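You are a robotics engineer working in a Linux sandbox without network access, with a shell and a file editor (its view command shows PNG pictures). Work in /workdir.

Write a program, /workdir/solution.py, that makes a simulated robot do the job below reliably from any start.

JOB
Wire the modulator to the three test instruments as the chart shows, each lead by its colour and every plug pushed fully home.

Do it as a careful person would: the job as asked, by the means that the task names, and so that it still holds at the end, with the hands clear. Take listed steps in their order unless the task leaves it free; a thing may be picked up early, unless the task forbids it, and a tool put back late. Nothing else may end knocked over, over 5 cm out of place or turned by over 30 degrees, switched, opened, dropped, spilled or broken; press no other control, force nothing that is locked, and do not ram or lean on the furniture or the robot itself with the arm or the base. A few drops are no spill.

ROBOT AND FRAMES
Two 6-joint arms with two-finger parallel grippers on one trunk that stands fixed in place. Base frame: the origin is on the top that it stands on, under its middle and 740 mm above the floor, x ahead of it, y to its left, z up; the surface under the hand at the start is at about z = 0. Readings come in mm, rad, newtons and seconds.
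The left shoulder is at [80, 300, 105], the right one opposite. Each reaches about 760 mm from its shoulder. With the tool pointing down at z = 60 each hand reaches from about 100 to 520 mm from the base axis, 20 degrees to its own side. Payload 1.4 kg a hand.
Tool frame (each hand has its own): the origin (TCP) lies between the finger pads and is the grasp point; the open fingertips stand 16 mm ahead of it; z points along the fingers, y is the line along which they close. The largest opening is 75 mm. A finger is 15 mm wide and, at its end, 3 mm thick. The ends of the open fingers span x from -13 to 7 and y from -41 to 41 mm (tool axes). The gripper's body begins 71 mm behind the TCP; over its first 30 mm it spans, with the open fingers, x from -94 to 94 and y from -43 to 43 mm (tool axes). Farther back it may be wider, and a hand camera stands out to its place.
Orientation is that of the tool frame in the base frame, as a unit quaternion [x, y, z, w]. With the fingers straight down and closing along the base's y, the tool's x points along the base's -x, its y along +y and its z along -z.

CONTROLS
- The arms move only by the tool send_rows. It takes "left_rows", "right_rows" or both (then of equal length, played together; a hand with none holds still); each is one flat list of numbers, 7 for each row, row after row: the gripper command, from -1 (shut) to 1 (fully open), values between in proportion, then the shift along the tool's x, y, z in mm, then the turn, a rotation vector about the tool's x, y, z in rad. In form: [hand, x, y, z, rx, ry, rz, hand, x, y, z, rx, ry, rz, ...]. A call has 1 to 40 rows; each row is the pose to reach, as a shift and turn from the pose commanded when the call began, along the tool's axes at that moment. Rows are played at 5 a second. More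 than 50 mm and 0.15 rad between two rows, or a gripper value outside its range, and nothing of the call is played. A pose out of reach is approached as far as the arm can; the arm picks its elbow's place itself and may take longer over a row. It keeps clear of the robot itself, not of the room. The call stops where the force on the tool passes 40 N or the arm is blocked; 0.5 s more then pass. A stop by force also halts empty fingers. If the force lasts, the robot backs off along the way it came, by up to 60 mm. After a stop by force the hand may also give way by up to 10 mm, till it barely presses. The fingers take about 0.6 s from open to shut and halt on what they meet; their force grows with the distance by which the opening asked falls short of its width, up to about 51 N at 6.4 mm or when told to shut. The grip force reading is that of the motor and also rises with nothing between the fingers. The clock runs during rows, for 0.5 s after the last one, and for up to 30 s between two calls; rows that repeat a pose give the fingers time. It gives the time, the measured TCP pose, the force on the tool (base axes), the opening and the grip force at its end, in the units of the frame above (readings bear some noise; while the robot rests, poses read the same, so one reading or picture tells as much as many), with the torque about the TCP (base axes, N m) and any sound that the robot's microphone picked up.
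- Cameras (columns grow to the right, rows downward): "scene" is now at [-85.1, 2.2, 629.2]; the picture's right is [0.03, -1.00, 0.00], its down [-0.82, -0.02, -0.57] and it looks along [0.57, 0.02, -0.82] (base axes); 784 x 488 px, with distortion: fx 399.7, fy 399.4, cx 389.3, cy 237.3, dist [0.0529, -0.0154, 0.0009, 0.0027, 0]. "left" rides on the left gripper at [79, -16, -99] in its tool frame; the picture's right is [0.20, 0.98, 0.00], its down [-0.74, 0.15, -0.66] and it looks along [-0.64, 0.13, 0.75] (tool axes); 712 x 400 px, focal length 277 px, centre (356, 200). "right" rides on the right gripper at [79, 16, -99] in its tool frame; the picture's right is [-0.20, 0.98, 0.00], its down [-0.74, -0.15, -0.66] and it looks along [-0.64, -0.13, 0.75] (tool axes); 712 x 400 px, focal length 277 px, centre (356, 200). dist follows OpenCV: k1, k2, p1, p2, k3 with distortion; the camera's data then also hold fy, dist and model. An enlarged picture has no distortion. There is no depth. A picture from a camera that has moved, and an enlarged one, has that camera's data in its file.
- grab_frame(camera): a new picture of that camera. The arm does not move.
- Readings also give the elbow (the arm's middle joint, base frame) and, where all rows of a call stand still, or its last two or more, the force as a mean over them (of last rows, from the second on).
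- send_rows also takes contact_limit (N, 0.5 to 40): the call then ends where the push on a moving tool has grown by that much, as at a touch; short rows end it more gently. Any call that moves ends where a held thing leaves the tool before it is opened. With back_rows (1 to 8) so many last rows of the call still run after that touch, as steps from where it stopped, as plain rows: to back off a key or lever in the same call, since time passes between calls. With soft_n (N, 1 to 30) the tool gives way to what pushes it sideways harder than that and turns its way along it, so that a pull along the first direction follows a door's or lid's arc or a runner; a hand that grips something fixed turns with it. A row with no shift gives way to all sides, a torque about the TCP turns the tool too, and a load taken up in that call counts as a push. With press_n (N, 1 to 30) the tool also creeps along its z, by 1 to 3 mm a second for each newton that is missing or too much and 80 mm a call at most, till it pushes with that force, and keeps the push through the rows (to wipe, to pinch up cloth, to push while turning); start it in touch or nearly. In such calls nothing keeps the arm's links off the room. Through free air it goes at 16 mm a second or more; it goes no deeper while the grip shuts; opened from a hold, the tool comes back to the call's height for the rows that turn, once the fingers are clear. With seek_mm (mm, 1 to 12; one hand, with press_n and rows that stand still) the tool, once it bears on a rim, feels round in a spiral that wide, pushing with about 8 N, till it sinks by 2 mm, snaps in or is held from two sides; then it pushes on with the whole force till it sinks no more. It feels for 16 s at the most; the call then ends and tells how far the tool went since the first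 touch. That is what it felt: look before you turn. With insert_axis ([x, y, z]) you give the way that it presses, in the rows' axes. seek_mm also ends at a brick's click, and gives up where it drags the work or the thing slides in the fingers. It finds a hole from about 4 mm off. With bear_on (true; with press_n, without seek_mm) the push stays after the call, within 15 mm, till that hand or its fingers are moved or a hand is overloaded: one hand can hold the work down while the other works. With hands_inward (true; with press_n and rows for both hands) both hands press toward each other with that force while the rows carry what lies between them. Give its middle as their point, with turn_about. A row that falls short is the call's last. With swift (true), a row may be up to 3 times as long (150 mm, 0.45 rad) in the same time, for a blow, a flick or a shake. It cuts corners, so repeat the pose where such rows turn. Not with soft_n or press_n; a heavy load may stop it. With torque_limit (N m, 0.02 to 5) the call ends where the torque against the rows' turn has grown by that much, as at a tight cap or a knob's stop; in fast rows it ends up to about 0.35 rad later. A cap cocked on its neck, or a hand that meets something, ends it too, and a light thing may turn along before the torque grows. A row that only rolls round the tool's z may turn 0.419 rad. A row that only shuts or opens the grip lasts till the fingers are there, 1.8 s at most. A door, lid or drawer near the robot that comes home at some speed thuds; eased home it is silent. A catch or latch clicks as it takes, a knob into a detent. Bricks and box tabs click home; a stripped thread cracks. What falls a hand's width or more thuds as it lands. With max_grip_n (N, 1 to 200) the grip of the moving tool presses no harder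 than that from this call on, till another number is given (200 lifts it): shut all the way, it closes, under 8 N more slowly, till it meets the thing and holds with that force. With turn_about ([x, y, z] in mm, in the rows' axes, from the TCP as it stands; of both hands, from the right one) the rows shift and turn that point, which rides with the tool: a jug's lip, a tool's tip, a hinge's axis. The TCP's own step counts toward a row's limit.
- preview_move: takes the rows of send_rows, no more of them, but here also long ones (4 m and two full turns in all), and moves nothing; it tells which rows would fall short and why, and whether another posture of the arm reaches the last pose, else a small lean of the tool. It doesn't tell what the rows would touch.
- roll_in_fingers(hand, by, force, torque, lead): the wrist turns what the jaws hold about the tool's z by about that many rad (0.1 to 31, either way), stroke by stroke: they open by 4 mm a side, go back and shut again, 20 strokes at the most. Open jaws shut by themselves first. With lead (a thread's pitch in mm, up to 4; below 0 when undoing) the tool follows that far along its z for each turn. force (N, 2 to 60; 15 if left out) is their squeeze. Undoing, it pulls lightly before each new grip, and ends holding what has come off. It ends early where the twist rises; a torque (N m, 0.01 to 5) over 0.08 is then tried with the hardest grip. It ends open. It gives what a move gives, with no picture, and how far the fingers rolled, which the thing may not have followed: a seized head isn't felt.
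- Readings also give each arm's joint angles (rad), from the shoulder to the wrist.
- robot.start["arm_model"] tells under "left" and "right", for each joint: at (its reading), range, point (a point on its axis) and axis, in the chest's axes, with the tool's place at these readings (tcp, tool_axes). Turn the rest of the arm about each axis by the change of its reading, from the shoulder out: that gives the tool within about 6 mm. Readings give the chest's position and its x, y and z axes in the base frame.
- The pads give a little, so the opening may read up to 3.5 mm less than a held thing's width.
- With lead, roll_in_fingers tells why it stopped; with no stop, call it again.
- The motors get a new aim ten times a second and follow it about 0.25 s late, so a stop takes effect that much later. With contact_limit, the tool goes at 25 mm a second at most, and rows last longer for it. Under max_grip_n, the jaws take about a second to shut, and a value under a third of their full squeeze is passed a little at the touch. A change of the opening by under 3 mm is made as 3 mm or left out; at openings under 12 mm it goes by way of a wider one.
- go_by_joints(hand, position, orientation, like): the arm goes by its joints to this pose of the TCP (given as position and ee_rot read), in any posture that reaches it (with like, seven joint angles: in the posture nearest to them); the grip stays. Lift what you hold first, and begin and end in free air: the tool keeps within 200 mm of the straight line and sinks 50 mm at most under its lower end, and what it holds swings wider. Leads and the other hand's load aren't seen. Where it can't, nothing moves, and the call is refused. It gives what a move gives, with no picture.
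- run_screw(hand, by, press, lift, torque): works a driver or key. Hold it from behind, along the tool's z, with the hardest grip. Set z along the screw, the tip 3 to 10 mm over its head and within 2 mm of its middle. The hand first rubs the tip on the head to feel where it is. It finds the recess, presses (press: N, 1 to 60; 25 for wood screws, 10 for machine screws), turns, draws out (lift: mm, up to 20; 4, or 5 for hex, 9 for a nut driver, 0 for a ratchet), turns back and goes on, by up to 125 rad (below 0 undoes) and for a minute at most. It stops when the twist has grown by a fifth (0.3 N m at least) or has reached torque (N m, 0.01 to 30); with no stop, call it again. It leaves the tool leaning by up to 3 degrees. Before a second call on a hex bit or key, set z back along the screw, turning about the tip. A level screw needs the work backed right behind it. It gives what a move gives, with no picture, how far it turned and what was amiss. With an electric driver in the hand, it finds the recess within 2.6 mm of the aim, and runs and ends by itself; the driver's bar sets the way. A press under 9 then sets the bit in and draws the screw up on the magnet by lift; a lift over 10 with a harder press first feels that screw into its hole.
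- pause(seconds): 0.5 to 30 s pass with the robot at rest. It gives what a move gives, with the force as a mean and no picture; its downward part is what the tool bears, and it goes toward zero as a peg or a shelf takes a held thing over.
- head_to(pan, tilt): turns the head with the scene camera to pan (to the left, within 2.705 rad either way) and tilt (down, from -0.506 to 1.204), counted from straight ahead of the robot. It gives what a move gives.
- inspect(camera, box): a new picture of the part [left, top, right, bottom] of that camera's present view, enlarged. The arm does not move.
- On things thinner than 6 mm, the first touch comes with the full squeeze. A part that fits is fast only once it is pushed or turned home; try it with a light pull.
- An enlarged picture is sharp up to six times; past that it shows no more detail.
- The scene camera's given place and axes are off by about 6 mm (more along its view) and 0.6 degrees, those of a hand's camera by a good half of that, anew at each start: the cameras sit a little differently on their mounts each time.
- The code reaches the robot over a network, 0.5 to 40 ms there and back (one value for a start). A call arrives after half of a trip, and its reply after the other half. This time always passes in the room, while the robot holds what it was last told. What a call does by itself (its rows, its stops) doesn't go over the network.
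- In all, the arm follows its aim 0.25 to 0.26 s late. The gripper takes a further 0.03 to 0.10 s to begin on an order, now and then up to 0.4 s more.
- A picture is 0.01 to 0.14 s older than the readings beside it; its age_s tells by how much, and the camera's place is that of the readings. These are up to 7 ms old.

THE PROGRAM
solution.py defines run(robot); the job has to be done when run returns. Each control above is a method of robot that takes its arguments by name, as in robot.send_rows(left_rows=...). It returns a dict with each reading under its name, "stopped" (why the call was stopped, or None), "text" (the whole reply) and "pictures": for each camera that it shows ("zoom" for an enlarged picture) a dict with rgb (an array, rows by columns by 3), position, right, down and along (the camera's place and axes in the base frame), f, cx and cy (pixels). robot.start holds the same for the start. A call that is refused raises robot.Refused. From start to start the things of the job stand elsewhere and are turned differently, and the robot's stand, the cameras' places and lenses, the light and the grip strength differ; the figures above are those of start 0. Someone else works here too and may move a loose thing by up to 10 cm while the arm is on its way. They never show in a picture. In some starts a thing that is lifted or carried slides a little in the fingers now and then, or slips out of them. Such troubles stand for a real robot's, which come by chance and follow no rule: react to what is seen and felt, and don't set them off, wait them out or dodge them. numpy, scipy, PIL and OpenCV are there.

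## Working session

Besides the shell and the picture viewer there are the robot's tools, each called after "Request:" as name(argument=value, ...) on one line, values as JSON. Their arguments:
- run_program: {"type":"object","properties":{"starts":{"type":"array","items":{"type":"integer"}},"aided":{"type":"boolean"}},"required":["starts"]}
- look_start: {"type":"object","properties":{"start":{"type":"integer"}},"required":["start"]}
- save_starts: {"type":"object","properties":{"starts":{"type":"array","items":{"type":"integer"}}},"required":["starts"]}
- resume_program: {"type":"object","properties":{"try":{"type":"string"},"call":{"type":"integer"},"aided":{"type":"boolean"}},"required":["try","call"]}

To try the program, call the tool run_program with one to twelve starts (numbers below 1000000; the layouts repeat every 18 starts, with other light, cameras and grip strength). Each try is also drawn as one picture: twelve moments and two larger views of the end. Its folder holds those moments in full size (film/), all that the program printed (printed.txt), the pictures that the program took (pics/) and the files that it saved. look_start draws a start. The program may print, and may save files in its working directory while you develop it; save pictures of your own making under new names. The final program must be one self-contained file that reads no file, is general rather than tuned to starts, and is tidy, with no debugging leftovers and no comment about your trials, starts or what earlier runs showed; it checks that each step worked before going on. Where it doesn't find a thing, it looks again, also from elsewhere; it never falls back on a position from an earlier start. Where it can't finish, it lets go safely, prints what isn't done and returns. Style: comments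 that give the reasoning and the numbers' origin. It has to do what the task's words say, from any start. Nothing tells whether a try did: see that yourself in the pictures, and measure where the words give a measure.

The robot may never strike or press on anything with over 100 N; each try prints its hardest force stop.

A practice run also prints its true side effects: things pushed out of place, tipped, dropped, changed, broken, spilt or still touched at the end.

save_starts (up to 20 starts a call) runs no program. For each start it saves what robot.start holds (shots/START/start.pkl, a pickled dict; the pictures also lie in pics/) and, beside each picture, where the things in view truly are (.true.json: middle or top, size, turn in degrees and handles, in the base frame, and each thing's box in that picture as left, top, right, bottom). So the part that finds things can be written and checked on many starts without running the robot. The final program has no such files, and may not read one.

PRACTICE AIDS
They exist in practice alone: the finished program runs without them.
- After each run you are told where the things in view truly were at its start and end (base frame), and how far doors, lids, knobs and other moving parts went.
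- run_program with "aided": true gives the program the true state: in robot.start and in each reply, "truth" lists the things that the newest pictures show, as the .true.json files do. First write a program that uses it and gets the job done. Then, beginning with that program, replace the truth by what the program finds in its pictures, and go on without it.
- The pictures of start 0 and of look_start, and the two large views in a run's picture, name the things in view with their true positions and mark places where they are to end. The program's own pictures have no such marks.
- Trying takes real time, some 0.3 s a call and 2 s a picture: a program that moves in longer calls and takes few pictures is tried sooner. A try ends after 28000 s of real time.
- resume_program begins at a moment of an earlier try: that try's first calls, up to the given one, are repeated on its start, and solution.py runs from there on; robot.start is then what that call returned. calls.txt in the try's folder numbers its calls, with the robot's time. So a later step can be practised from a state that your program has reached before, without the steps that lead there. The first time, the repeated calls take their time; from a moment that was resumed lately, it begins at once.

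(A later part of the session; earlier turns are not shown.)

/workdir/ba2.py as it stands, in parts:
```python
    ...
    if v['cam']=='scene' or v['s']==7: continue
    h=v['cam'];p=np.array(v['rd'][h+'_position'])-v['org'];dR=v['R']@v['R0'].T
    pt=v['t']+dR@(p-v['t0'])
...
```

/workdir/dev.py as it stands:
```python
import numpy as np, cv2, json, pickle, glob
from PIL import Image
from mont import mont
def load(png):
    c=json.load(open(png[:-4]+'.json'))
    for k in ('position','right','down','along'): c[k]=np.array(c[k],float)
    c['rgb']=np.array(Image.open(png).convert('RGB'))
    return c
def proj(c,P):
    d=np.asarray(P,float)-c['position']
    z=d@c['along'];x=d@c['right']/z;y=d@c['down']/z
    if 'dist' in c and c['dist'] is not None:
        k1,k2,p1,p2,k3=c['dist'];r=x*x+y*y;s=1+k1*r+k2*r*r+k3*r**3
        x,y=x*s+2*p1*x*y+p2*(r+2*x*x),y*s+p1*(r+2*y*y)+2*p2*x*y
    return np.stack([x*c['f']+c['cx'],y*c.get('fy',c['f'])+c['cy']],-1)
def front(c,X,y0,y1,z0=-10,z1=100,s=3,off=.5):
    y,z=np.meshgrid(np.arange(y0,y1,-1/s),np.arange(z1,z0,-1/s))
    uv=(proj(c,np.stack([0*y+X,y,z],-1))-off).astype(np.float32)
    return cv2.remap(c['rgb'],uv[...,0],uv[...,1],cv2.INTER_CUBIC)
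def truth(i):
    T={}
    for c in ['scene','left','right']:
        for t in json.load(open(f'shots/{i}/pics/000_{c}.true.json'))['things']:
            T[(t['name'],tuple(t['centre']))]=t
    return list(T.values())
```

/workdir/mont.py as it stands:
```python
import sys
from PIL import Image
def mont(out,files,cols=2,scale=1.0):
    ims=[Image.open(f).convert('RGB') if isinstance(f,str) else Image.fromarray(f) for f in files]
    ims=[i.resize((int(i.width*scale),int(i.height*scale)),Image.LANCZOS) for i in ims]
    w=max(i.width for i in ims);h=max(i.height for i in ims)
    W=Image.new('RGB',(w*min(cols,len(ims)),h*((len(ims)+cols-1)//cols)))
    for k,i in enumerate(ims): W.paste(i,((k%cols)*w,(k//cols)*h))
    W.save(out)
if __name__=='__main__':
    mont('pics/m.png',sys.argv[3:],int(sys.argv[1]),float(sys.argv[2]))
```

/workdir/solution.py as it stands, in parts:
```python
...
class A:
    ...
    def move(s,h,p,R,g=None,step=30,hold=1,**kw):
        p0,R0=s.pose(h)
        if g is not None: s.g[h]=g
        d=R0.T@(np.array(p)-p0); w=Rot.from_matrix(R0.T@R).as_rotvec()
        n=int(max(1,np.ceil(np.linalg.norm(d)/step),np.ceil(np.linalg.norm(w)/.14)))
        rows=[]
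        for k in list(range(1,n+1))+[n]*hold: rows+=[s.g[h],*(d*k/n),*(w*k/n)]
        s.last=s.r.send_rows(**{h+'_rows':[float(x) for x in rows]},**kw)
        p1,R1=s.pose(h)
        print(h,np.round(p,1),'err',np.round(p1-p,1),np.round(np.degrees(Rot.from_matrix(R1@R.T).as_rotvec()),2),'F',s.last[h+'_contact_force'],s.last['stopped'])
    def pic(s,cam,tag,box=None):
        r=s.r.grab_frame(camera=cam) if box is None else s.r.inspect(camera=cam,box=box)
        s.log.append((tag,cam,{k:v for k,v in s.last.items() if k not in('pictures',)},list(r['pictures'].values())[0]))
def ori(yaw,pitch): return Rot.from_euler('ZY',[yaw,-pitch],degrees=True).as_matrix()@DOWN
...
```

View /workdir/pics/m.png

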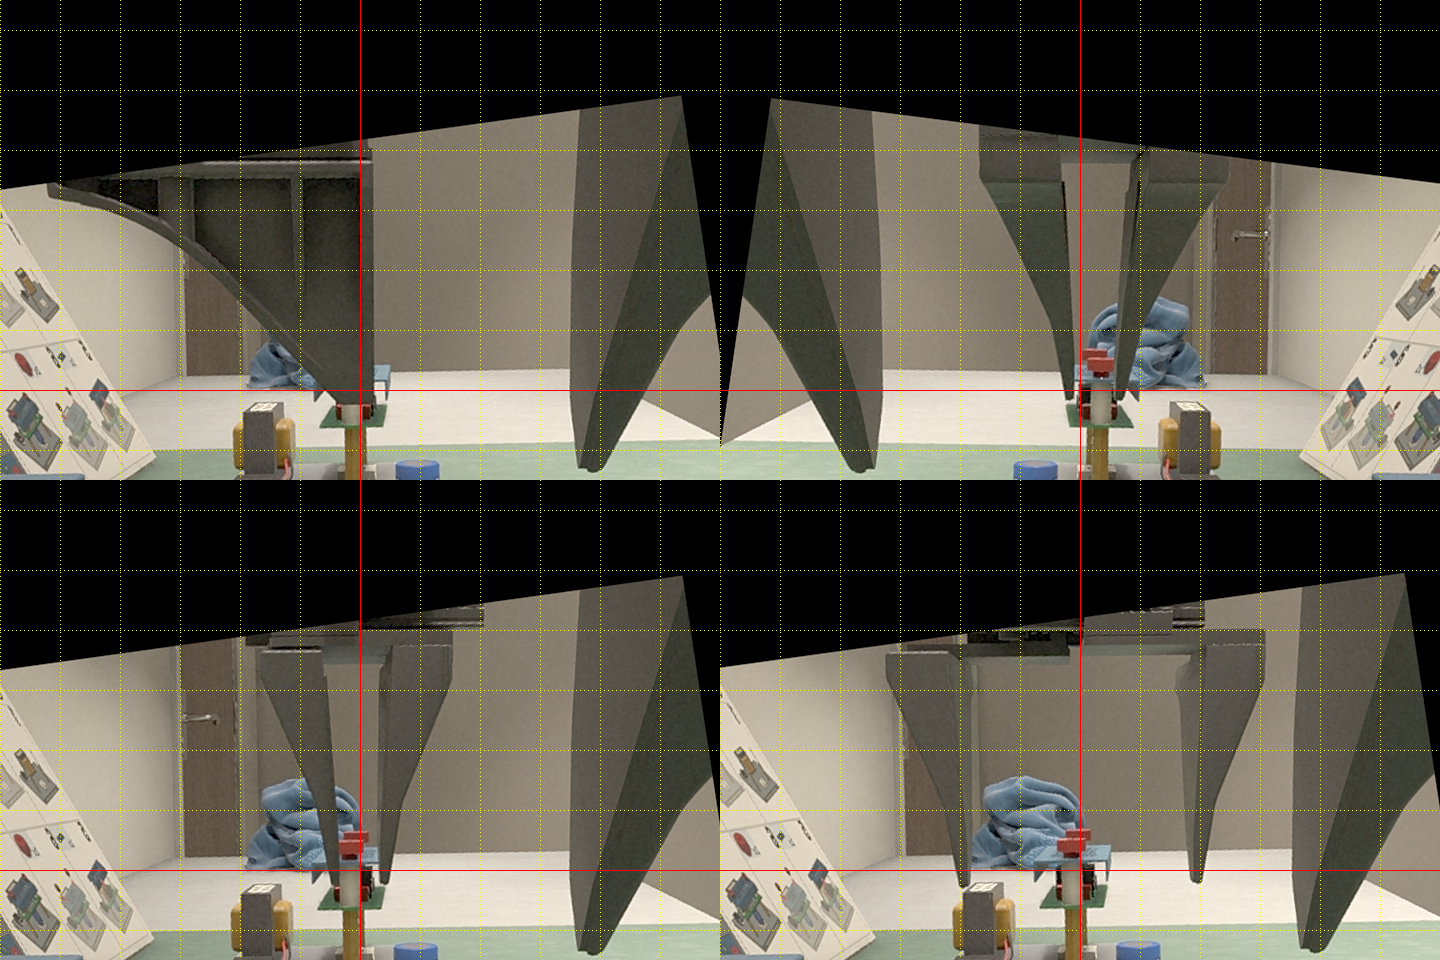

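```bash
cd /workdir; cat > kin.py <<'E'
from dev import *
from scipy.spatial.transform import Rotation as Rot
from scipy.optimize import least_squares
DOWN=np.diag([-1.,1,-1])
def ori(yaw,pitch): return Rot.from_euler('ZY',[yaw,-pitch],degrees=True).as_matrix()@DOWN
class K:
    def __init__(s,m,chest):
        k=[0,1,3,4,5,6];s.at=np.array(m['at'])[k];s.rng=np.array(m['range'])[k];s.pt=np.array(m['point'])[k]+chest;s.ax=np.array(m['axis'])[k];s.tcp=np.array(m['tcp'])+chest;s.R=np.array(m['tool_axes']).T
    def fk(s,q):
        R=np.eye(3);t=np.zeros(3);P=[];A=[]
        for a,p,d in zip(s.ax,s.pt,q-s.at):
            P.append(R@p+t);A.append(R@a)
            r=cv2.Rodrigues(a*d)[0];t=t+R@(p-r@p);R=R@r
        return R@s.tcp+t,R@s.R,np.array(P),np.array(A)
    def ik(s,p,R,q=None):
        q=(s.at if q is None else q).copy()
        for i in range(60):
            p1,R1,P,A=s.fk(q);e=np.r_[(p-p1)/200,cv2.Rodrigues(R@R1.T)[0].ravel()]
            if abs(e).max()<1e-3: break
            J=np.r_[np.cross(A,p1-P).T/200,A.T];d=J.T@np.linalg.solve(J@J.T+1e-3*np.eye(6),e)
            q=np.clip(q+d/max(1,abs(d).max()/.3),s.rng[:,0],s.rng[:,1])
        return q,abs(e).max()<3e-3,np.minimum(q-s.rng[:,0],s.rng[:,1]-q)
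if __name__=='__main__':
    st=pickle.load(open('shots/0/start.pkl','rb'))
    k={h:K(st['arm_model'][h],np.array(st['chest position'])) for h in('left','right')}
    def tr(p,yaw,pitch):
        o=''
        for h in k:
            q,ok,m=k[h].ik(np.array(p,float),ori(yaw,pitch));o+=f"{h[0].upper()}{m.min():.1f}" if ok else ' -- '
        return o
    for i in range(18):
        print(i,' '.join(f"{t['name'][0]}({t['centre'][0]:.0f},{t['centre'][1]:.0f}){tr([*t['centre'][:2],14],t['yaw']+90,35)}" for t in truth(i) if 'plug' in t['name']))
    for X in (350,450):
        for y in (280,200,100,0,-100,-200,-290): print(X,y,tr([X-30,y,45],0,35),tr([X-90,y,60],0,35),end=' | ')
        print()
E
python3 kin.py
```

```text
0 y(400,158)L0.5R1.0 y(280,-293) -- R0.3 w(249,317)L0.4 --  w(145,-140)L1.2 --  r(360,318)L0.8 --  r(361,-131)L1.1R0.4 b(280,208)L0.0R1.0 b(332,-255)L0.4R0.5
1 y(332,337)L0.7 --  y(317,-131)L1.2 --  w(197,354)L0.3 --  w(191,-114)L1.1 --  r(361,243)L0.4R0.2 r(366,-221)L0.7R0.4 b(232,273)L0.2R0.8 b(265,-189)L1.1R0.1
2 y(275,216)L0.1R1.0 y(276,-251)L0.9R0.3 w(173,200) -- R1.1 w(148,-268)L1.0 --  r(305,137) -- R1.1 r(350,-325) -- R0.8 b(220,239) -- R1.0 b(334,-206)L1.0R0.5
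3 y(406,106)L0.1R1.0 y(404,-363) -- R0.9 w(325,244)L0.1R0.6 w(405,-219) -- R0.6 r(372,178)L0.1R0.9 r(394,-271) -- R0.9 b(244,169) -- R1.2 b(261,-294) -- R0.6
4 y(362,251)L0.5 --  y(355,-217)L0.8R0.3 w(182,303)L0.3R0.4 w(118,-161)L1.3 --  r(383,109)L0.9R0.4 r(346,-351) -- R0.6 b(286,238)L0.4R0.9 b(225,-222)L1.1 -- 
5 y(258,319)L0.3 --  y(368,-131)L1.1R0.5 w(190,248)L0.0R1.0 w(167,-220)L1.1 --  r(298,232)L0.1R0.9 r(357,-224)L0.7R0.6 b(238,215)L0.0R1.1 b(238,-248)L1.0R0.2
6 y(316,334)L0.7 --  y(336,-135)L1.1 --  w(213,333)L0.3 --  w(119,-126)L1.1 --  r(281,225)L0.3R1.0 r(356,-225)L0.7R0.5 b(207,182) -- R1.2 b(279,-276)L0.5R0.6
7 y(343,128)L0.1R1.1 y(301,-339) -- R0.7 w(160,143) -- R1.2 w(195,-322) -- R0.3 r(360,302)L0.8 --  r(307,-159)L1.1 --  b(231,280)L0.5R0.7 b(136,-161)L1.2 -- 
8 y(271,210)L0.5R1.0 y(272,-248)L0.9R0.1 w(182,225) -- R1.1 w(162,-243)L1.0 --  r(253,280)L0.2R0.6 r(344,-173)L1.0R0.4 b(324,207)L0.5R1.0 b(222,-246)L1.0 -- 
9 y(304,167)L0.3R1.1 y(281,-295) -- R0.6 w(154,313)L0.3 --  w(95,-146)L1.2 --  r(294,293)L0.6 --  r(242,-162)L1.2 --  b(-19,138) -- R0.3 b(174,-225) -- R0.2
10 y(269,322)L0.5 --  y(194,-140)L1.2 --  w(132,249) -- R1.0 w(142,-219)L1.1 --  r(257,186)L0.0R1.1 r(239,-278)L0.7R0.3 b(176,241) -- R1.0 b(193,-222)L1.1 -- 
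11 y(346,311)L0.7 --  y(241,-146)L1.2 --  w(137,265) -- R1.0 w(174,-202)L1.1 --  r(366,153)L0.2R1.0 r(364,-311) -- R0.7 b(225,250)L0.1R1.0 b(222,-214)L1.1 -- 
12 y(301,67) -- R1.1 y(262,-400) -- R0.5 w(112,44) -- R0.7 r(178,229) -- R1.1 r(285,-221)L1.0R0.6 b(126,196) -- R1.2 b(177,-264)L0.9R0.1
13 y(363,331)L0.7 --  y(403,-136)L1.0R0.3 w(223,262)L0.2R0.9 w(211,-207)L1.1 --  r(362,252)L0.5 --  r(351,-212)L0.9R0.3 b(278,355)L0.5 --  b(252,-108)L1.2 -- 
14 y(432,125)L0.4R1.0 y(382,-337) -- R0.7 w(353,264)L0.5 --  w(376,-204)L0.8R0.4 r(407,191)L0.3R0.7 r(417,-273) -- R0.6 b(211,300)L0.3R0.4 b(257,-161)L1.2R0.0
15 y(218,87) -- R1.0 y(362,-349) -- R0.7 w(182,165) -- R1.2 w(159,-303)L0.6R0.1 r(318,203)L0.3R1.0 r(290,-252)L0.8R0.5 b(271,247)L0.1R0.9 b(236,-206)L1.1R0.0
16 y(238,236)L0.3 --  y(265,-220)L0.6R0.4 w(310,223)L0.5R0.9 w(189,-229)L1.1 --  r(388,87)L0.2R1.2 r(308,-370) -- R0.7 b(249,145)L0.1R1.2 b(261,-306) -- R0.5
17 y(247,276)L0.2R0.7 y(301,-190)L1.1R0.2 w(333,252)L0.5R0.5 w(224,-191)L1.1 --  r(387,177)L0.3R0.9 r(393,-287) -- R0.7 b(216,196) -- R1.1 b(280,-264)L0.7R0.5
350 280 L0.5 --  L0.4 --  | 350 200 L0.6 --  L0.5 --  | 350 100 L0.8R0.7 L0.8R0.6 | 350 0 L0.9R0.9 L0.8R0.8 | 350 -100 L0.7R0.8 L0.6R0.8 | 350 -200  -- R0.6  -- R0.5 | 350 -290  -- R0.5  -- R0.4 | 
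450 280 L0.9 --  L0.7 --  | 450 200 L0.9 --  L0.8 --  | 450 100 L1.1R0.6 L1.0R0.6 | 450 0 L0.9R0.9 L0.9R0.9 | 450 -100 L0.6R1.1 L0.6R1.0 | 450 -200  -- R0.9  -- R0.8 | 450 -290  -- R0.9  -- R0.7 | 
```

```bash
cd /workdir; python3 -c "
from dev import *
ims=[]
for s in (0,12):
    L=pickle.load(open(f'runs/005_start{s}/log.pkl','rb'))
    for k in ((4,6,18) if s==0 else (4,7,20)): ims.append(L[k][3]['rgb']); print(L[k][2][L[k][1]+'_grip_width'],L[k][3]['f'])
mont('pics/m.png',ims,3,.7)
"
```

```text
75.0 892.6
15.0 892.6
75.0 892.6
75.0 892.6
0.0 892.6
15.0 892.6
```

View /workdir/pics/m.png

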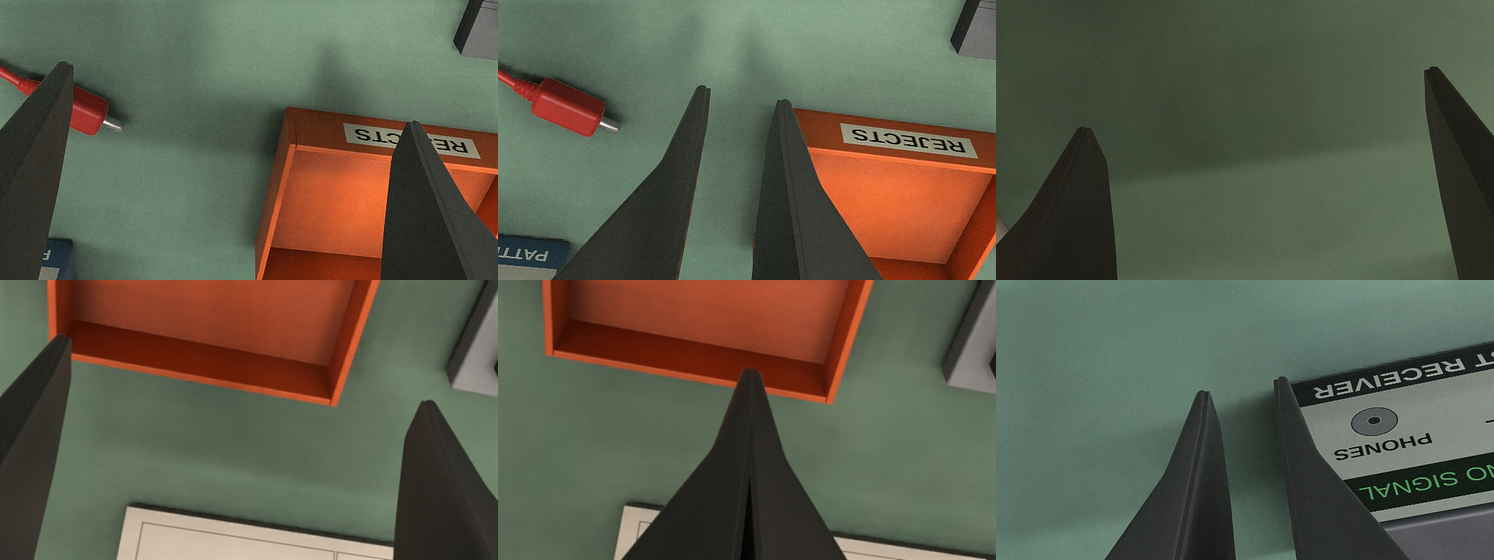

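```bash
cd /workdir; cat > fing.py <<'E'
from dev import *
from scipy.spatial.transform import Rotation as Rot
from scipy.optimize import least_squares
from scipy.ndimage import map_coordinates, gaussian_filter1d
np.set_printoptions(suppress=True,precision=2,linewidth=150)
def model(g,w):
    xr,t0,t1,xf,s=g;P=[];T=[];N=[]
    for sg in (1,-1):
        for d in np.linspace(2,18,12):
            P.append([xr,sg*(w/2+t0+t1*d),16-d]);T.append([0,sg*t1,-1]);N.append([0,sg,0])
        for d in np.linspace(3,24,12):
            P.append([xf-s*d,sg*w/2,16-d]);T.append([-s,0,-1]);N.append([0,-sg,0])
        for y in (1,1.5,2):
            P.append([xr,sg*(w/2+y),16]);T.append([0,1,0]);N.append([0,0,1])
    return np.array(P),np.array(T),np.array(N,float)
def P2(c,R,t,P):
    q=(P-t)@R; return q[:,:2]/q[:,2:]*c['f']+[c['cx'],c['cy']]
def edges(c,R,t,P,T,N,rng):
    u=P2(c,R,t,P);d=P2(c,R,t,P+.1*T)-u;n=np.stack([-d[:,1],d[:,0]],1);n/=np.linalg.norm(n,axis=1)[:,None]
    n*=np.sign(((P2(c,R,t,P+.1*N)-u)*n).sum(1))[:,None]
    s=np.arange(-rng-1,rng+1.01,.25);S=u[:,None]+s[None,:,None]*n[:,None]-.5
    v=map_coordinates(c['g'],[S[...,1],S[...,0]],order=1)
    g=gaussian_filter1d(v,1.5,axis=1,order=1)*4/(np.mean(v,1)[:,None]+10)
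    k=np.argmax(g[:,4:-4],1)+4;i=np.arange(len(P));a,b,e=g[i,k-1],g[i,k],g[i,k+1]
    ok=(b>.03)&(b>=a)&(b>=e)
    return ok,u+n*(s[k]+.125*(a-e)/np.minimum(a-2*b+e,-1e-9))[:,None],n
V=[]
for i in range(18):
    st=pickle.load(open(f'shots/{i}/start.pkl','rb'))
    for h in('left','right'):
        c=st['pictures'][h];p=np.array(st[h+'_position']);Rt=Rot.from_quat(st[h+'_ee_rot']).as_matrix()
        c['g']=cv2.GaussianBlur(c['rgb'].max(2).astype(np.float32),(0,0),.6)
        V.append(dict(c=c,R=Rt.T@np.stack([c['right'],c['down'],c['along']],1),t=Rt.T@(c['position']-p),h=h,d=np.zeros(3)))
for h in('left','right'): print(np.mean([v['R'] for v in V if v['h']==h],0).T.round(4).tolist(),np.mean([v['t'] for v in V if v['h']==h],0))
g=np.array([5,3,.17,-7,1.])
for rng in (12,10,8,6,4,3,2,1.5,1.5):
    P,T,N=model(g,75)
    obs=[edges(v['c'],v['R'],v['t']+v['d'],P,T,N,rng) for v in V]
    def f(x):
        P=model(x[:5],75)[0];D=x[5:].reshape(-1,3)
        return np.concatenate([((P2(v['c'],v['R'],v['t']+d,P[ok])-m[ok])*n[ok]).sum(1) for v,d,(ok,m,n) in zip(V,D,obs)]+[D.ravel()*.02])
    r=least_squares(f,np.r_[g,np.ravel([v['d'] for v in V])],loss='cauchy',f_scale=rng/5,max_nfev=8)
    g=r.x[:5];D=r.x[5:].reshape(-1,3)
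    for v,d in zip(V,D): v['d']=d
    print(g,np.median(abs(r.fun)),D.mean(0),D.std(0))
Dc=np.array([v['R'].T@v['d'] for v in V]);print(Dc.T, Dc.std(0))
E
python3 fing.py
```

```text
[[0.2028, 0.9792, -0.0006], [-0.7386, 0.1525, -0.6567], [-0.6429, 0.1336, 0.7542]] [ 78.95 -16.37 -99.16]
[[-0.2025, 0.9793, 0.0002], [-0.7384, -0.1525, -0.6568], [-0.6432, -0.1332, 0.754]] [ 79.2   16.43 -98.54]
[ 5.84  3.15  0.18 -5.3   0.77] 0.6609464537630585 [-0.07  0.62  0.01] [2.05 1.67 0.71]
[ 5.89  2.97  0.18 -5.42  0.8 ] 0.22527816388816313 [-0.    0.75  0.04] [3.47 2.19 3.56]
[ 6.21  2.77  0.18 -5.75  0.8 ] 0.17413035542791894 [-0.    0.82  0.43] [3.57 2.32 3.56]
[ 6.54  2.56  0.18 -6.02  0.79] 0.15678008443930258 [0.   0.81 0.86] [3.57 2.33 3.63]
[ 6.74  2.44  0.18 -6.25  0.79] 0.13745608641261875 [-0.    0.81  1.17] [3.58 2.33 3.69]
[ 6.83  2.37  0.18 -6.42  0.78] 0.12687194878145194 [-0.01  0.8   1.29] [3.59 2.32 3.86]
[ 6.85  2.36  0.18 -6.52  0.77] 0.12198699016033003 [-0.01  0.8   1.29] [3.59 2.32 4.01]
[ 6.84  2.36  0.18 -6.57  0.77] 0.1169314532016768 [-0.02  0.8   1.3 ] [3.59 2.32 3.97]
[ 6.85  2.36  0.18 -6.59  0.77] 0.11725013407675049 [-0.02  0.8   1.31] [3.59 2.32 3.98]
[[  4.57  -0.09   0.49   2.53   3.42   2.22   1.82  -0.56   0.8   -1.94   1.71  -1.17  -1.7    1.38   0.5   -0.69   1.38   1.2   -1.14   4.74  -2.04
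    5.87  -0.37  -1.12   3.33   2.96   1.43   2.36   2.03   1.3   -0.69   2.53  -3.95  -0.42  -2.9   -0.46]
 [ -1.1   -1.49   1.23  -0.09  -0.64   3.45   1.81   6.2   -2.03  -0.12  -2.45  -4.11  -2.25  -0.52  -4.68   0.87  -1.57  -1.27   0.04  -0.73  -4.46
   -2.45  -2.18  -1.17  -0.66  -1.92  -3.57  -0.12  -0.68   0.03  -1.63   0.62   1.     1.49  -5.6   -1.37]
 [ -1.62  -0.98   8.02   6.57   6.48   0.37   7.55 -10.17   2.36  -2.15  -8.69   5.17  -7.07  -3.97   0.31  -1.53   3.84   2.57   3.34   0.73  -1.07
   -0.83   0.57   1.37   6.21  -5.33   7.69  -5.02  -5.95   2.14   3.48   3.32   9.95   7.77  -1.91   0.97]] [2.17 2.23 4.93]
```

```bash
cd /workdir; cat > cal.py <<'E'
from kin import *
src=open('fing.py').read();exec(src[:src.index('V=[]')])
G,V=pickle.load(open('ba.pkl','rb'))
g=[6.85,2.36,.18,-6.6,.77]
for s in (0,7,12):
    st=pickle.load(open(f'shots/{s}/start.pkl','rb'))
    for h in ('left','right'):
        c=st['pictures'][h];p=np.array(st[h+'_position']);Rt=Rot.from_quat(st[h+'_ee_rot']).as_matrix()
        c['g']=cv2.GaussianBlur(c['rgb'].max(2).astype(np.float32),(0,0),.6)
        Rm=Rt.T@np.stack([c['right'],c['down'],c['along']],1);tm=Rt.T@(c['position']-p);t0=tm.copy()
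        P,T,N=model(g,75)
        for rng in (12,8,5,3,2,1.5):
            ok,m,n=edges(c,Rm,tm,P,T,N,rng)
            tm=least_squares(lambda t:((P2(c,Rm,t,P[ok])-m[ok])*n[ok]).sum(1),tm,loss='cauchy',f_scale=rng/5).x
        k=K(st['arm_model'][h],np.array(st['chest position']))
        W=[v for v in V if v['s']==s and v['cam']==h and abs(np.array(v['rd'][h+'_contact_force'])).max()<4.6]
        org=np.array(W[0]['org'])+[0,9,0]
        def f(x):
            r=[]
            for v in W:
                q=np.array(v['rd'][h+'_joint angles'])[[0,1,3,4,5,6]]
                p0,R0,_,_=k.fk(q);p1,R1,_,_=k.fk(q+np.radians(x[:6]))
                pr=np.array(v['rd'][h+'_position']);Rr=Rot.from_quat(v['rd'][h+'_ee_rot']).as_matrix()
                Rt=v['R']@Rm.T;pt=v['t']-Rt@tm+org
                r.append(np.r_[pt-(pr+p1-p0+x[6:9]),3*np.degrees(Rot.from_matrix(Rt@(R1@R0.T@Rr).T).as_rotvec())])
            return np.r_[np.ravel(r),x[:6]*.3,x[6:]*.2]
        r=least_squares(f,np.zeros(9))
        print(s,h,'mount',tm-t0,'x',r.x,'rms',np.sqrt((r.fun[:-9].reshape(-1,6)**2).mean(0)),'raw',f(np.zeros(9))[:-9].reshape(-1,6).mean(0),f(np.zeros(9))[:-9].reshape(-1,6).std(0),len(W))
E
python3 cal.py
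```

```text
0 left mount [ 2.81  4.08 -0.51] x [ 0.26 -0.02  0.9  -0.4   1.74 -2.34  0.46 -4.55  1.65] rms [0.92 1.28 0.96 0.82 1.09 0.41] raw [ 0.22  1.31 -2.19  7.09 -2.23 -5.84] [1.62 1.02 0.89 1.15 1.42 1.23] 7
0 right mount [1.77 0.27 0.24] x [ 0.34  0.81  0.26 -0.06  1.93 -1.14 -0.73  1.3   3.34] rms [0.51 1.01 0.7  0.95 0.75 0.57] raw [ 0.2  -3.04 -2.39 -7.23 -1.73  2.53] [1.05 0.52 1.56 0.86 1.52 0.71] 6
7 left mount [ 3.39 -0.19  3.29] x [ 0.08  0.34  1.    2.12  1.97  0.96 11.13 -4.    2.04] rms [1.12 0.96 1.66 0.97 1.17 0.84] raw [ 6.08  8.76 -5.82 10.4   2.03  3.86] [2.49 1.99 2.65 1.88 2.87 0.28] 6
7 right mount [ 0.51 -0.6  -1.74] x [ 0.44  0.04  0.87  1.43  1.69 -0.74  9.21  1.42  0.77] rms [1.57 0.85 1.02 0.96 0.84 0.64] raw [ 2.38 -6.69 -3.1  -8.21  2.45  2.68] [2.39 2.39 2.56 2.   2.34 0.96] 9
12 left mount [-2.82  3.98  5.12] x [-0.6   0.96  0.13 -0.52 -0.69 -1.39 -3.25  1.08  1.65] rms [0.39 1.05 0.46 0.62 0.48 0.5 ] raw [-1.42  1.99 -4.27  2.08  2.01 -2.48] [1.04 1.63 2.05 1.34 0.49 0.56] 5
12 right mount [ 4.28  3.91 -2.77] x [-0.81  0.12  0.81  0.97 -1.46  0.01  6.25 -1.69  0.85] rms [0.86 0.53 0.78 0.83 0.81 0.61] raw [-0.2  -3.45 -3.39  1.86  5.69 -1.43] [1.48 4.47 1.52 3.72 0.52 1.36] 6
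```

```bash
mkdir -p /workdir/src; cd /workdir; cat > src/a_base.py <<'E'
import cv2
import numpy as np
from scipy.ndimage import gaussian_filter1d, map_coordinates
from scipy.optimize import least_squares
from scipy.spatial.transform import Rotation

# ---------------------------------------------------------------- poses (4 x 4, mm)

def turn(rotvec):
    return cv2.Rodrigues(np.asarray(rotvec, float))[0]


def rotvec(R):
    return Rotation.from_matrix(R).as_rotvec()


def pose(p=(0, 0, 0), R=np.eye(3)):
    T = np.eye(4)
    T[:3, :3], T[:3, 3] = R, p
    return T


def flat_pose(x, y, z, yaw=0.0):
    return pose((x, y, z), turn((0, 0, yaw)))


def inv(T):
    return pose(-T[:3, :3].T @ T[:3, 3], T[:3, :3].T)


def apply(T, P):
    return np.asarray(P, float) @ T[:3, :3].T + T[:3, 3]


def shifted(T, d):
    return pose(d) @ T


def heading(T):
    return np.arctan2(T[1, 0], T[0, 0])


def gap(A, B):
    """Distance and angle between two poses."""
    return np.linalg.norm(A[:3, 3] - B[:3, 3]), np.linalg.norm(rotvec(A[:3, :3].T @ B[:3, :3]))


def between(A, B, s):
    w = rotvec(A[:3, :3].T @ B[:3, :3])
    return pose(A[:3, 3] + s * (B[:3, 3] - A[:3, 3]), A[:3, :3] @ turn(s * w))


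def unit(v):
    return v / (np.linalg.norm(v, axis=-1, keepdims=True) + 1e-12)


def leaning(lean):
    """Tool axes with the fingers leaning forward (+x) by this angle from straight down."""
    return turn((0, -lean, 0)) @ np.diag([-1.0, 1.0, -1.0])


# ---------------------------------------------------------------- pictures

class View:
    """A picture with its lens. T is the camera's pose in the base frame, as far as it is known."""

    def __init__(self, picture):
        self.rgb = np.asarray(picture["rgb"], np.float32)
        self.size = np.array(self.rgb.shape[1::-1])
        self.f = np.array([picture["f"], picture.get("fy", picture["f"])], float)
        self.centre = np.array([picture["cx"], picture["cy"]], float)
        self.dist = picture.get("dist")
        axes = np.stack([picture["right"], picture["down"], picture["along"]], 1)
        self.T = pose(picture["position"], Rotation.from_matrix(axes).as_matrix())

    def pixels(self, Q):
        """Pixels of points in the camera's frame; those behind the camera land far outside."""
        xy = np.clip(Q[..., :2] / np.maximum(Q[..., 2:], 1e-3), -3, 3)
        if self.dist is not None:
            k1, k2, p1, p2, k3 = self.dist
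            x, y = xy[..., 0], xy[..., 1]
            r = np.minimum(x * x + y * y, 3.0)
            s = 1 + r * (k1 + r * (k2 + r * k3))
            xy = np.stack([x * s + 2 * p1 * x * y + p2 * (r + 2 * x * x),
                           y * s + p1 * (r + 2 * y * y) + 2 * p2 * x * y], -1)
        return xy * self.f + self.centre

    def project(self, P):
        return self.pixels(apply(inv(self.T), P))

    def inside(self, uv, margin=0):
        return ((uv > margin) & (uv < self.size - margin)).all(-1)

    def sample(self, image, P):
        """The image at a grid of points in the base frame."""
        uv = (self.project(P) - 0.5).astype(np.float32)
        return cv2.remap(image, uv[..., 0], uv[..., 1], cv2.INTER_LINEAR)


def blur(image, sigma):
    return cv2.GaussianBlur(np.asarray(image, np.float32), (0, 0), sigma)


def edge_frame(view, C, outline):
    """Pixels and picture normals of an outline (points, tangents, bright sides) at pose C in the camera."""
    P, tangent, bright = outline
    uv = view.pixels(apply(C, P))
    d = view.pixels(apply(C, P + 0.1 * tangent)) - uv
    n = unit(np.stack([-d[:, 1], d[:, 0]], 1))
    return uv, n * np.sign(((view.pixels(apply(C, P + 0.1 * bright)) - uv) * n).sum(1))[:, None]


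def find_edges(image, uv, n, reach, floor):
    """Along each normal, the steepest rise of the image within reach, to a fraction of a pixel."""
    s = np.arange(-reach - 1, reach + 1.01, 0.25)
    at = uv[:, None] + s[None, :, None] * n[:, None] - 0.5
    profile = map_coordinates(image, [at[..., 1], at[..., 0]], order=1, cval=np.nan)
    slope = 4 * gaussian_filter1d(profile, 1.5, axis=1, order=1)
    seen = np.isfinite(slope).all(1)
    slope = np.nan_to_num(slope)
    k = np.argmax(slope[:, 4:-4], 1) + 4
    a, b, c = (slope[np.arange(len(k)), k + i] for i in (-1, 0, 1))
    offset = s[k] + 0.125 * (a - c) / np.minimum(a - 2 * b + c, -1e-9)
    return seen & (b > floor) & (b >= a) & (b >= c), uv + n * offset[:, None], seen


def fit_outline(view, image, outline_at, C, prior, sigma, reaches, floor, pivot=(0, 0, 0)):
    """Move a thing's pose in the camera, C, until its outline lies on the picture's edges.

    prior is the pose expected and sigma its spread (three turns about pivot, three shifts, in the
    thing's axes). Returns the pose, and for each outline point whether it lies on an edge and
    whether it is in the picture.
    """
    base = prior @ pose(pivot)
    D = inv(base) @ C @ pose(pivot)
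    x = np.r_[rotvec(D[:3, :3]), D[:3, 3]]
    weight = 1 / np.asarray(sigma, float)

    def at(x):
        return base @ pose(x[3:], turn(x[:3])) @ inv(pose(pivot))

    for reach in reaches:
        outline = outline_at(at(x))
        uv, n = edge_frame(view, at(x), outline)
        found, edge, seen = find_edges(image, uv, n, reach, floor)

        def misfit(x):
            return ((view.pixels(apply(at(x), outline[0])) - edge) * n).sum(1)

        for _ in range(4):
            r = misfit(x)
            J = np.stack([(misfit(x + d) - r) / 1e-4 for d in 1e-4 * np.eye(6)], 1)
            # Cauchy weights; neighbouring points err together, so each counts as good to half the reach.
            w = found / (1 + (4 * r / reach) ** 2) / (reach / 2) ** 2
            x = x - np.linalg.solve(J.T @ (J * w[:, None]) + np.diag(weight ** 2),
                                    J.T @ (w * r) + weight ** 2 * x)
    return at(x), found & (np.abs(misfit(x)) < 0.4 * reaches[-1]), seen


def best_shifts(view, image, outline, guesses, reach):
    """For each guessed pose in the camera, the turn of the camera that best lays the outline on edges."""
    soft = blur(image, 1.3)
    g = np.stack([cv2.Sobel(soft, cv2.CV_32F, 1, 0), cv2.Sobel(soft, cv2.CV_32F, 0, 1)]) / 8
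    g = np.pad(g / (np.hypot(*g) + 0.02), ((0, 0), (2 * reach, 2 * reach), (2 * reach, 2 * reach)))
    results = []
    for C in guesses:
        uv, n = edge_frame(view, C, outline)
        keep = view.inside(uv, 1 - reach)
        votes = np.zeros((2 * reach + 1,) * 2, np.float32)
        for (u, v), (a, b) in zip(uv[keep].astype(int) + reach, n[keep].astype(np.float32)):
            window = g[:, v:v + 2 * reach + 1, u:u + 2 * reach + 1]
            votes += a * window[0] + b * window[1]
        v, u = np.array(np.unravel_index(votes.argmax(), votes.shape)) - reach
        results.append((votes.max(), pose(R=turn((-v / view.f[1], u / view.f[0], 0))) @ C))
    return [C for _, C in sorted(results, key=lambda r: -r[0])]


def brightness(view):
    """Logarithmic, so that an edge is as steep in shade as in light."""
    return np.log(blur(view.rgb[..., 1], 0.6) + 10)
E
cat > src/b_row.py <<'E'


# ---------------------------------------------------------------- the instruments

# The four fronts lie in one plane. Row frame: origin on the mat under the middle of that plane,
# x into the instruments, y to the left. The sizes were measured from pictures of the fronts.
SOCKET_Y = np.array([261, 205, 124, 82, 40, -2, -74, -124, -205, -261], float)
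SOCKET_Z = 38.0
RING_RADIUS = 9.17
# Light front plates (1) and the receiver's dark display (-1): left, right, bottom, top.
PLATES = [(291, 171, 19, 75, 1), (-48, -150, 19, 75, 1), (-174, -292, 19, 91, 1), (-188, -278, 68, 86, -1)]
MODULATOR_BAND = (141, -19, 19)
# Each case: left, right, height (the modulator's with the part on its top).
CASES = [(294, 168, 80), (150, -28, 66), (-44, -154, 80), (-170, -296, 96)]
CASE_DEPTH = 110


def row_outline():
    points = []
    for y in SOCKET_Y:
        for a in np.linspace(0, 2 * np.pi, 24, endpoint=False):
            points.append((y + RING_RADIUS * np.cos(a), SOCKET_Z + RING_RADIUS * np.sin(a), np.cos(a), np.sin(a)))
    for left, right, bottom, top, light in PLATES:
        for y in np.linspace(left - 5, right + 5, 24):
            points += [(y, bottom, 0, light), (y, top, 0, -light)]
        for z in np.arange(bottom + 4, top - 3, 4.5):
            points += [(left, z, -light, 0), (right, z, light, 0)]
    points += [(y, MODULATOR_BAND[2], 0, 1) for y in np.linspace(*MODULATOR_BAND[:2], 24)]
    points = np.array(points)
    P, bright = np.insert(points[:, :2], 0, 0, 1), np.insert(points[:, 2:], 0, 0, 1)
    return P, np.cross(bright, (1, 0, 0)), bright


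ROW_OUTLINE = row_outline()


def fit_row(view, guesses, prior, sigma, pivot, reach):
    """The row's pose in the camera, and how many of its outline points bear that out."""
    image = brightness(view)
    fits = [fit_outline(view, image, lambda _: ROW_OUTLINE, C, C if prior is None else prior, sigma,
                        (6, 4, 3, 2, 1.5, 1.5), 0.03, pivot)
            for C in best_shifts(view, image, ROW_OUTLINE, guesses, reach)[:3]]
    C, good, _ = max(fits, key=lambda fit: fit[1].sum())
    return C, good


def locate_row(view):
    """The row's pose in the base frame from a whole scene picture, or None."""
    guesses = [inv(view.T) @ flat_pose(x, y, 0, yaw) for x in range(250, 560, 60)
               for y in range(-240, 241, 80) for yaw in np.radians(np.arange(-10, 11, 2.5))]
    C, good = fit_row(view, guesses, None, (0.015, 0.015, 0.05, 10, 10, 10), (0, 0, SOCKET_Z), 20)
    return (C, good.sum())


def stand_on_mat(view, C):
    """The row's pose in the base frame if it stands on the mat, from its pose in the scene camera."""
    T = view.T @ C
    eye, middle = view.T[:3, 3], apply(T, (0, 0, SOCKET_Z))
    middle = eye + (middle - eye) * (SOCKET_Z - eye[2]) / (middle[2] - eye[2])
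    along = T[:3, 1] - (middle - eye) * T[2, 1] / (middle[2] - eye[2])
    return flat_pose(middle[0], middle[1], 0, np.arctan2(-along[0], along[1]))


# ---------------------------------------------------------------- the fingers

def finger_outline(width):
    """Outline of both fingertips as the hand's camera sees it (tool frame; measured from pictures)."""
    rows = []
    for side in (1, -1):
        for d in np.linspace(2, 18, 12):
            rows.append([(6.85, side * (width / 2 + 2.36 + 0.18 * d), 16 - d), (0, side * 0.18, -1), (0, side, 0)])
        for d in np.linspace(3, 24, 12):
            rows.append([(-6.6 - 0.77 * d, side * width / 2, 16 - d), (-0.77, 0, -1), (0, -side, 0)])
        for y in (0.8, 1.2, 1.6, 2.0):
            rows.append([(6.85, side * (width / 2 + y), 16), (0, 1, 0), (0, 0, 1)])
    return tuple(np.array(rows, float).transpose(1, 0, 2))


def fit_mount(view, mount, width):
    """The camera's pose in the tool frame from the open fingertips, whose distance gives the depth."""
    image = np.log(blur(view.rgb.max(2), 0.7) + 10)
    outline = finger_outline(width)
    guesses = [pose((0, 0, dz)) @ inv(mount) for dz in range(-16, 17, 2)]
    fits = [fit_outline(view, image, lambda _: outline, C, inv(mount), (1e-4,) * 3 + (8,) * 3, (5, 3, 2, 1.5), 0.02)
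            for C in best_shifts(view, image, outline, guesses, 50)[:3]]
    C, good, _ = max(fits, key=lambda fit: fit[1].sum())
    return inv(C), good.mean()
E
cat > src/d_arm.py <<'E'


# ---------------------------------------------------------------- the arms

JOINTS = [0, 1, 3, 4, 5, 6]     # the readings list seven joints, of which the third never moves
FULL_OPENING = 75.0


class Chain:
    """An arm's kinematics, from the robot's own description."""

    def __init__(self, model, chest):
        self.at = np.array(model["at"])[JOINTS]
        self.low, self.high = np.array(model["range"])[JOINTS].T
        self.points = apply(chest, np.array(model["point"])[JOINTS])
        self.axes = unit(np.array(model["axis"])[JOINTS]) @ chest[:3, :3].T
        self.tool = chest @ pose(model["tcp"], Rotation.from_matrix(np.array(model["tool_axes"]).T).as_matrix())

    def forward(self, q):
        """The tool's pose, and each joint's place and axis."""
        R, t, points, axes = np.eye(3), np.zeros(3), [], []
        for axis, point, angle in zip(self.axes, self.points, q - self.at):
            points.append(R @ point + t)
            axes.append(R @ axis)
            r = turn(axis * angle)
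            R, t = R @ r, t + R @ (point - r @ point)
        return pose(t, R) @ self.tool, np.array(points), np.array(axes)

    def solve(self, T, q=None):
        """Joint angles for a pose, or None where it is out of reach."""
        q = self.at if q is None else q
        for _ in range(40):
            now, points, axes = self.forward(q)
            error = np.r_[(T[:3, 3] - now[:3, 3]) / 200, cv2.Rodrigues(T[:3, :3] @ now[:3, :3].T)[0].ravel()]
            if np.abs(error).max() < 1e-3:
                return q
            J = np.r_[np.cross(axes, now[:3, 3] - points).T / 200, axes.T]
            step = J.T @ np.linalg.solve(J @ J.T + 1e-3 * np.eye(6), error)
            q = np.clip(q + step / max(1, np.abs(step).max() / 0.3), self.low, self.high)
        return None

    def slack(self, q):
        """How far the joints are from their stops."""
        return -1.0 if q is None else min((q - self.low).min(), (self.high - q).min())


class Hand:
    """One arm with its camera. Poses given to it and told by it are true ones, unless called read."""

    def __init__(self, robot, name, readings):
        self.robot, self.name, self.readings = robot, name, readings
        self.side = 1 if name == "left" else -1
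        start = robot.start
        chest = pose(start["chest position"], Rotation.from_matrix(np.array(start["chest axes"]).T).as_matrix())
        self.chain = Chain(start["arm_model"][name], chest)
        self.command = self.read()
        self.opening = FULL_OPENING
        self.mount = inv(self.read()) @ View(start["pictures"][name]).T
        self.sightings = []
        self.offsets = np.zeros(9)
        self.rest = np.eye(4)

    def reading(self, key):
        return np.array(self.readings[f"{self.name}_{key}"], float)

    def read(self):
        return pose(self.reading("position"), Rotation.from_quat(self.reading("ee_rot")).as_matrix())

    def joints(self):
        return self.reading("joint angles")[JOINTS]

    def corrected(self, read, q, offsets):
        """A read pose with the joints' zero errors and a common shift taken out."""
        return shifted(self.chain.forward(q + offsets[:6])[0] @ inv(self.chain.forward(q)[0]) @ read, offsets[6:])

    def tool(self):
        return self.corrected(self.read(), self.joints(), self.offsets) @ self.rest

    def sighted(self, true):
        """Learn from a true pose that the camera found: joint errors for everywhere, the rest for near here."""
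        self.sightings.append((self.read(), self.joints(), true))

        def misfit(x):
            errors = [inv(self.corrected(read, q, x)) @ T for read, q, T in self.sightings[-40:]]
            return np.r_[np.ravel([np.r_[E[:3, 3] / 2, rotvec(E[:3, :3]) / 0.01] for E in errors]),
                         x[:6] / 0.02, x[6:] / 8]

        self.offsets = least_squares(misfit, self.offsets, x_scale=[0.02] * 6 + [8] * 3, max_nfev=4).x
        self.rest = inv(self.corrected(self.read(), self.joints(), self.offsets)) @ true

    def as_read(self, T):
        """What the readings will say when the tool is truly at T."""
        q = self.chain.solve(T, self.joints())
        if q is None:
            q = self.joints()
        nominal = self.chain.forward(q)[0]
        q = q - (self.offsets[:6] if q is not None else 0)
        nominal = self.chain.forward(q)[0]
        error = inv(nominal) @ self.corrected(nominal, q, self.offsets) @ self.rest
        return T @ inv(error)

    def send(self, poses, **options):
        """Play read poses as rows; returns why the call was stopped, or None."""
        for first in range(0, len(poses), 40):
            rows = []
            for T in poses[first:first + 40]:
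                D = inv(self.command) @ T
                rows += [2 * self.opening / FULL_OPENING - 1, *D[:3, 3], *rotvec(D[:3, :3])]
            reply = self.robot.send_rows(**{f"{self.name}_rows": [float(v) for v in rows]}, **options)
            self.readings.update(reply)
            self.command = self.read() if reply["stopped"] else T
            if reply["stopped"]:
                return reply["stopped"]
        return None

    def follow(self, poses, step=30.0, hold=1, **options):
        """Go through read poses in straight lines, easing in and out."""
        poses = [self.command] + list(poses)
        lengths = [max(d / step, a / (0.004 * step), 1e-6) for d, a in map(gap, poses, poses[1:])]
        marks = np.r_[0, np.cumsum(lengths)]
        count = int(np.ceil(marks[-1] + min(1.5, marks[-1] / 2)))
        speed = np.minimum(1, (0.5 + np.minimum(np.arange(count), np.arange(count)[::-1])) / 1.5)
        rows = []
        for s in np.cumsum(speed) / speed.sum() * marks[-1]:
            k = min(np.searchsorted(marks, s, "right"), len(lengths)) - 1
            rows.append(between(poses[k], poses[k + 1], (s - marks[k]) / lengths[k]))
        return self.send(rows + [poses[-1]] * hold, **options)

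    def go(self, *poses, **options):
        return self.follow([self.as_read(T) for T in poses], **options)

    def nudge(self, T, gain=1.0, **options):
        """Add what is missing to the command, so that sag and friction are made up for."""
        now = self.tool()
        return self.follow([self.command @ inv(now) @ between(now, T, gain)], **options)

    def grip(self, opening, rows=3):
        self.opening = opening
        self.send([self.command] * rows)

    def look(self, at=None, radius=30.0):
        """A picture; with at, one enlarged to this radius round that point."""
        camera = self.tool() @ self.mount
        if at is None:
            picture = self.robot.grab_frame(camera=self.name)["pictures"][self.name]
        else:
            whole = View(self.robot.start["pictures"][self.name])
            Q = apply(inv(camera), at)
            half = np.clip(radius * whole.f[0] / max(Q[2], 30) / whole.size[1], 1 / 12, 0.5) * whole.size
            middle = np.clip(whole.pixels(Q), half, whole.size - half)
            box = [int(round(v)) for v in (*(middle - half), *(middle + half))]
            picture = self.robot.inspect(camera=self.name, box=box)["pictures"]["zoom"]
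        view = View(picture)
        view.T = camera
        return view
E
cat > t_row.py <<'E'
exec(open('src/a_base.py').read()+open('src/b_row.py').read())
import pickle,time
from dev import truth
np.set_printoptions(suppress=True,precision=1)
for i in range(18):
    st=pickle.load(open(f'shots/{i}/start.pkl','rb'));v=View(st['pictures']['scene']);t=time.time()
    C,n=locate_row(v);T=stand_on_mat(v,C)
    tr=[t for t in truth(i) if 'tray' in t['name']][0]['centre']
    print(i,n,T[:2,3]-[tr[0]+55,tr[1]-445],round(np.degrees(heading(T)),1),round(time.time()-t,1),end=' | ')
E
python3 t_row.py
```

```text
0 434 [ 5.5 -9. ] -0.7 2.5 | 1 427 [12.8 -4.8] -0.4 1.7 | 2 436 [5.1 4.7] 0.7 2.9 | 3 421 [-8.5  1.5] -0.3 2.2 | 4 425 [2.9 6. ] -0.2 2.5 | 5 433 [ 3.3 11.1] 0.1 1.8 | 6 452 [-9.1 10.3] -0.3 1.7 | 7 457 [ 9.3 -7.1] -0.3 1.7 | 8 414 [4.7 4.6] 0.3 2.0 | 9 426 [ 8.8 -2.8] -0.1 1.7 | 10 470 [2.5 0.6] -0.5 1.9 | 11 434 [3.2 5.3] 0.4 1.5 | 12 421 [ 8.7 -0.1] -1.2 1.6 | 13 429 [ 1.8 -8.8] -0.3 1.6 | 14 422 [-0.5 -0.4] -0.1 1.7 | 15 433 [ 1.5 -2.1] -0.9 1.7 | 16 416 [15.7 -1.6] -0.1 1.7 | 17 431 [-3.8  2. ] -0.1 1.8 | 
```

```bash
cd /workdir; cat > src/x_devtools.py <<'E'


import pickle
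np.set_printoptions(suppress=True, precision=1, linewidth=200)
LOG = []
def things(r):
    t = r.get('truth', [])
    return t if isinstance(t, list) else t['things']
def keep(tag, view, **kw):
    LOG.append(dict(tag=tag, rgb=view.rgb.astype(np.uint8), f=view.f, centre=view.centre, T=view.T, dist=view.dist, **kw))
def dump():
    pickle.dump(LOG, open('log.pkl', 'wb'))
def show(T):
    return f"{T[:3,3]} {np.degrees(Rotation.from_matrix(T[:3,:3]).as_euler('xyz'))}"
E
cat > src/x_exp1.py <<'E'

LEAN=np.radians(40)
GRASP=pose((-27,0,10.5),leaning(LEAN))
def sight(hand,row,wide=False):
    v=hand.look();C=inv(v.T)@row
    guesses=[pose((0,0,dz),turn((0,0,a)))@C for a in (np.radians([-6,-4,-2,0,2,4,6]) if wide else [0]) for dz in ((-10,0,10) if wide else [0])]
    C2,good=fit_row(v,guesses,C,(.05,.05,.05,10,10,10),apply(inv(row),hand.tool()[:3,3]),40 if wide else 12)
    true=row@inv(C2)@inv(hand.mount)
    print('sight',good.sum(),show(inv(hand.tool())@true))
    if good.sum()>80: hand.sighted(true)
    keep('row',v,mount=hand.mount,true=true)
def run(robot):
    rd=dict(robot.start);H={n:Hand(robot,n,rd) for n in('left','right')}
    T0=things(robot.start);t=[t for t in T0 if 'tray' in t['name']][0]['centre']
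    row=flat_pose(t[0]+55,t[1]-445,0)
    for h in H.values():
        h.go(flat_pose(260,h.side*480,220,h.side*.7)@pose(R=leaning(0)))
    for h in H.values():
        h.go(pose((250,h.side*280,130),leaning(0.2)))
        v=h.look(apply(h.tool(),(5,0,8)),30);m,g=fit_mount(v,h.mount,75);print('mount',m[:3,3],g);h.mount=m;keep('mount',v)
        for y,yaw in ((200,0),(60,-.3),(-40,.4)):
            h.go(row@flat_pose(-110,h.side*y,80,h.side*yaw)@pose(R=leaning(.6)));sight(h,row,not h.sightings)
        print(np.degrees(h.offsets[:6]),h.offsets[6:])
        h.opening=34
        for t in T0:
            if 'plug' in t['name'] and t['centre'][1]*h.side>0:
                P=flat_pose(*t['centre'],np.radians(t['yaw']+90))@pose((12 if t['size'][2]>48 else 14,0,0))
                G=shifted(P@GRASP,(0,0,60))
                if h.chain.slack(h.chain.solve(G))<.2: continue
                h.go(shifted(h.tool(),(0,0,20)),shifted(G,(0,0,20)),G)
                keep('hover',h.look(P[:3,3],60),P=P,name=t['name'],mount=h.mount)
                keep('hover2',h.look(apply(P,(-14,0,0)),26),P=P,name=t['name'],mount=h.mount)
        h.go(shifted(h.tool(),(0,0,60)),flat_pose(260,h.side*480,220,h.side*.7)@pose(R=leaning(0)))
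    h=H['left']
    t=[t for t in T0 if 'red plug' in t['name'] and t['centre'][1]>0][0]
    P=flat_pose(*t['centre'],np.radians(t['yaw']+90))@pose((14,0,0));G=P@GRASP
    h.go(shifted(G,(0,0,80)),shifted(G,(0,0,15)));h.nudge(shifted(G,(0,0,15)))
    keep('low',h.look(apply(P,(-14,0,0)),26),P=P,name=t['name'],mount=h.mount)
    for k in range(9):
        h.follow([shifted(h.command,(0,0,-2.5))]);print(h.tool()[:3,3]-G[:3,3],h.reading('contact_force'))
        if h.reading('contact_force')[2]>6: break
    keep('down',h.look(apply(P,(-14,0,0)),26),P=P,name=t['name'],mount=h.mount)
    h.follow([shifted(h.command,(0,0,3))]);print(h.tool()[:3,3]-G[:3,3],h.reading('contact_force'))
    h.grip(0,4);print('grip',h.reading('grip_width'),h.reading('grasp_force'))
    h.go(shifted(G,(0,0,40)),step=15)
    keep('held',h.look(apply(h.tool()@inv(GRASP),(-14,0,0)),20),name=t['name'],mount=h.mount)
    S=row@pose((0,40,38))
    h.go(shifted(S@pose((-60,0,0))@GRASP,(0,0,15)),S@pose((-30,0,0))@GRASP,step=20)
    sight(h,row);h.nudge(S@pose((-30,0,0))@GRASP);sight(h,row)
    keep('held',h.look(apply(h.tool()@inv(GRASP),(-14,0,0)),20),name=t['name'],mount=h.mount)
    r=robot.grab_frame(camera='left');print([t for t in things(r) if t['name']=='red plug'],show(h.tool()@inv(GRASP)))
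    dump()
E
cat src/a_base.py src/b_row.py src/d_arm.py src/x_devtools.py src/x_exp1.py > solution.py
```

```text
(no output)
```

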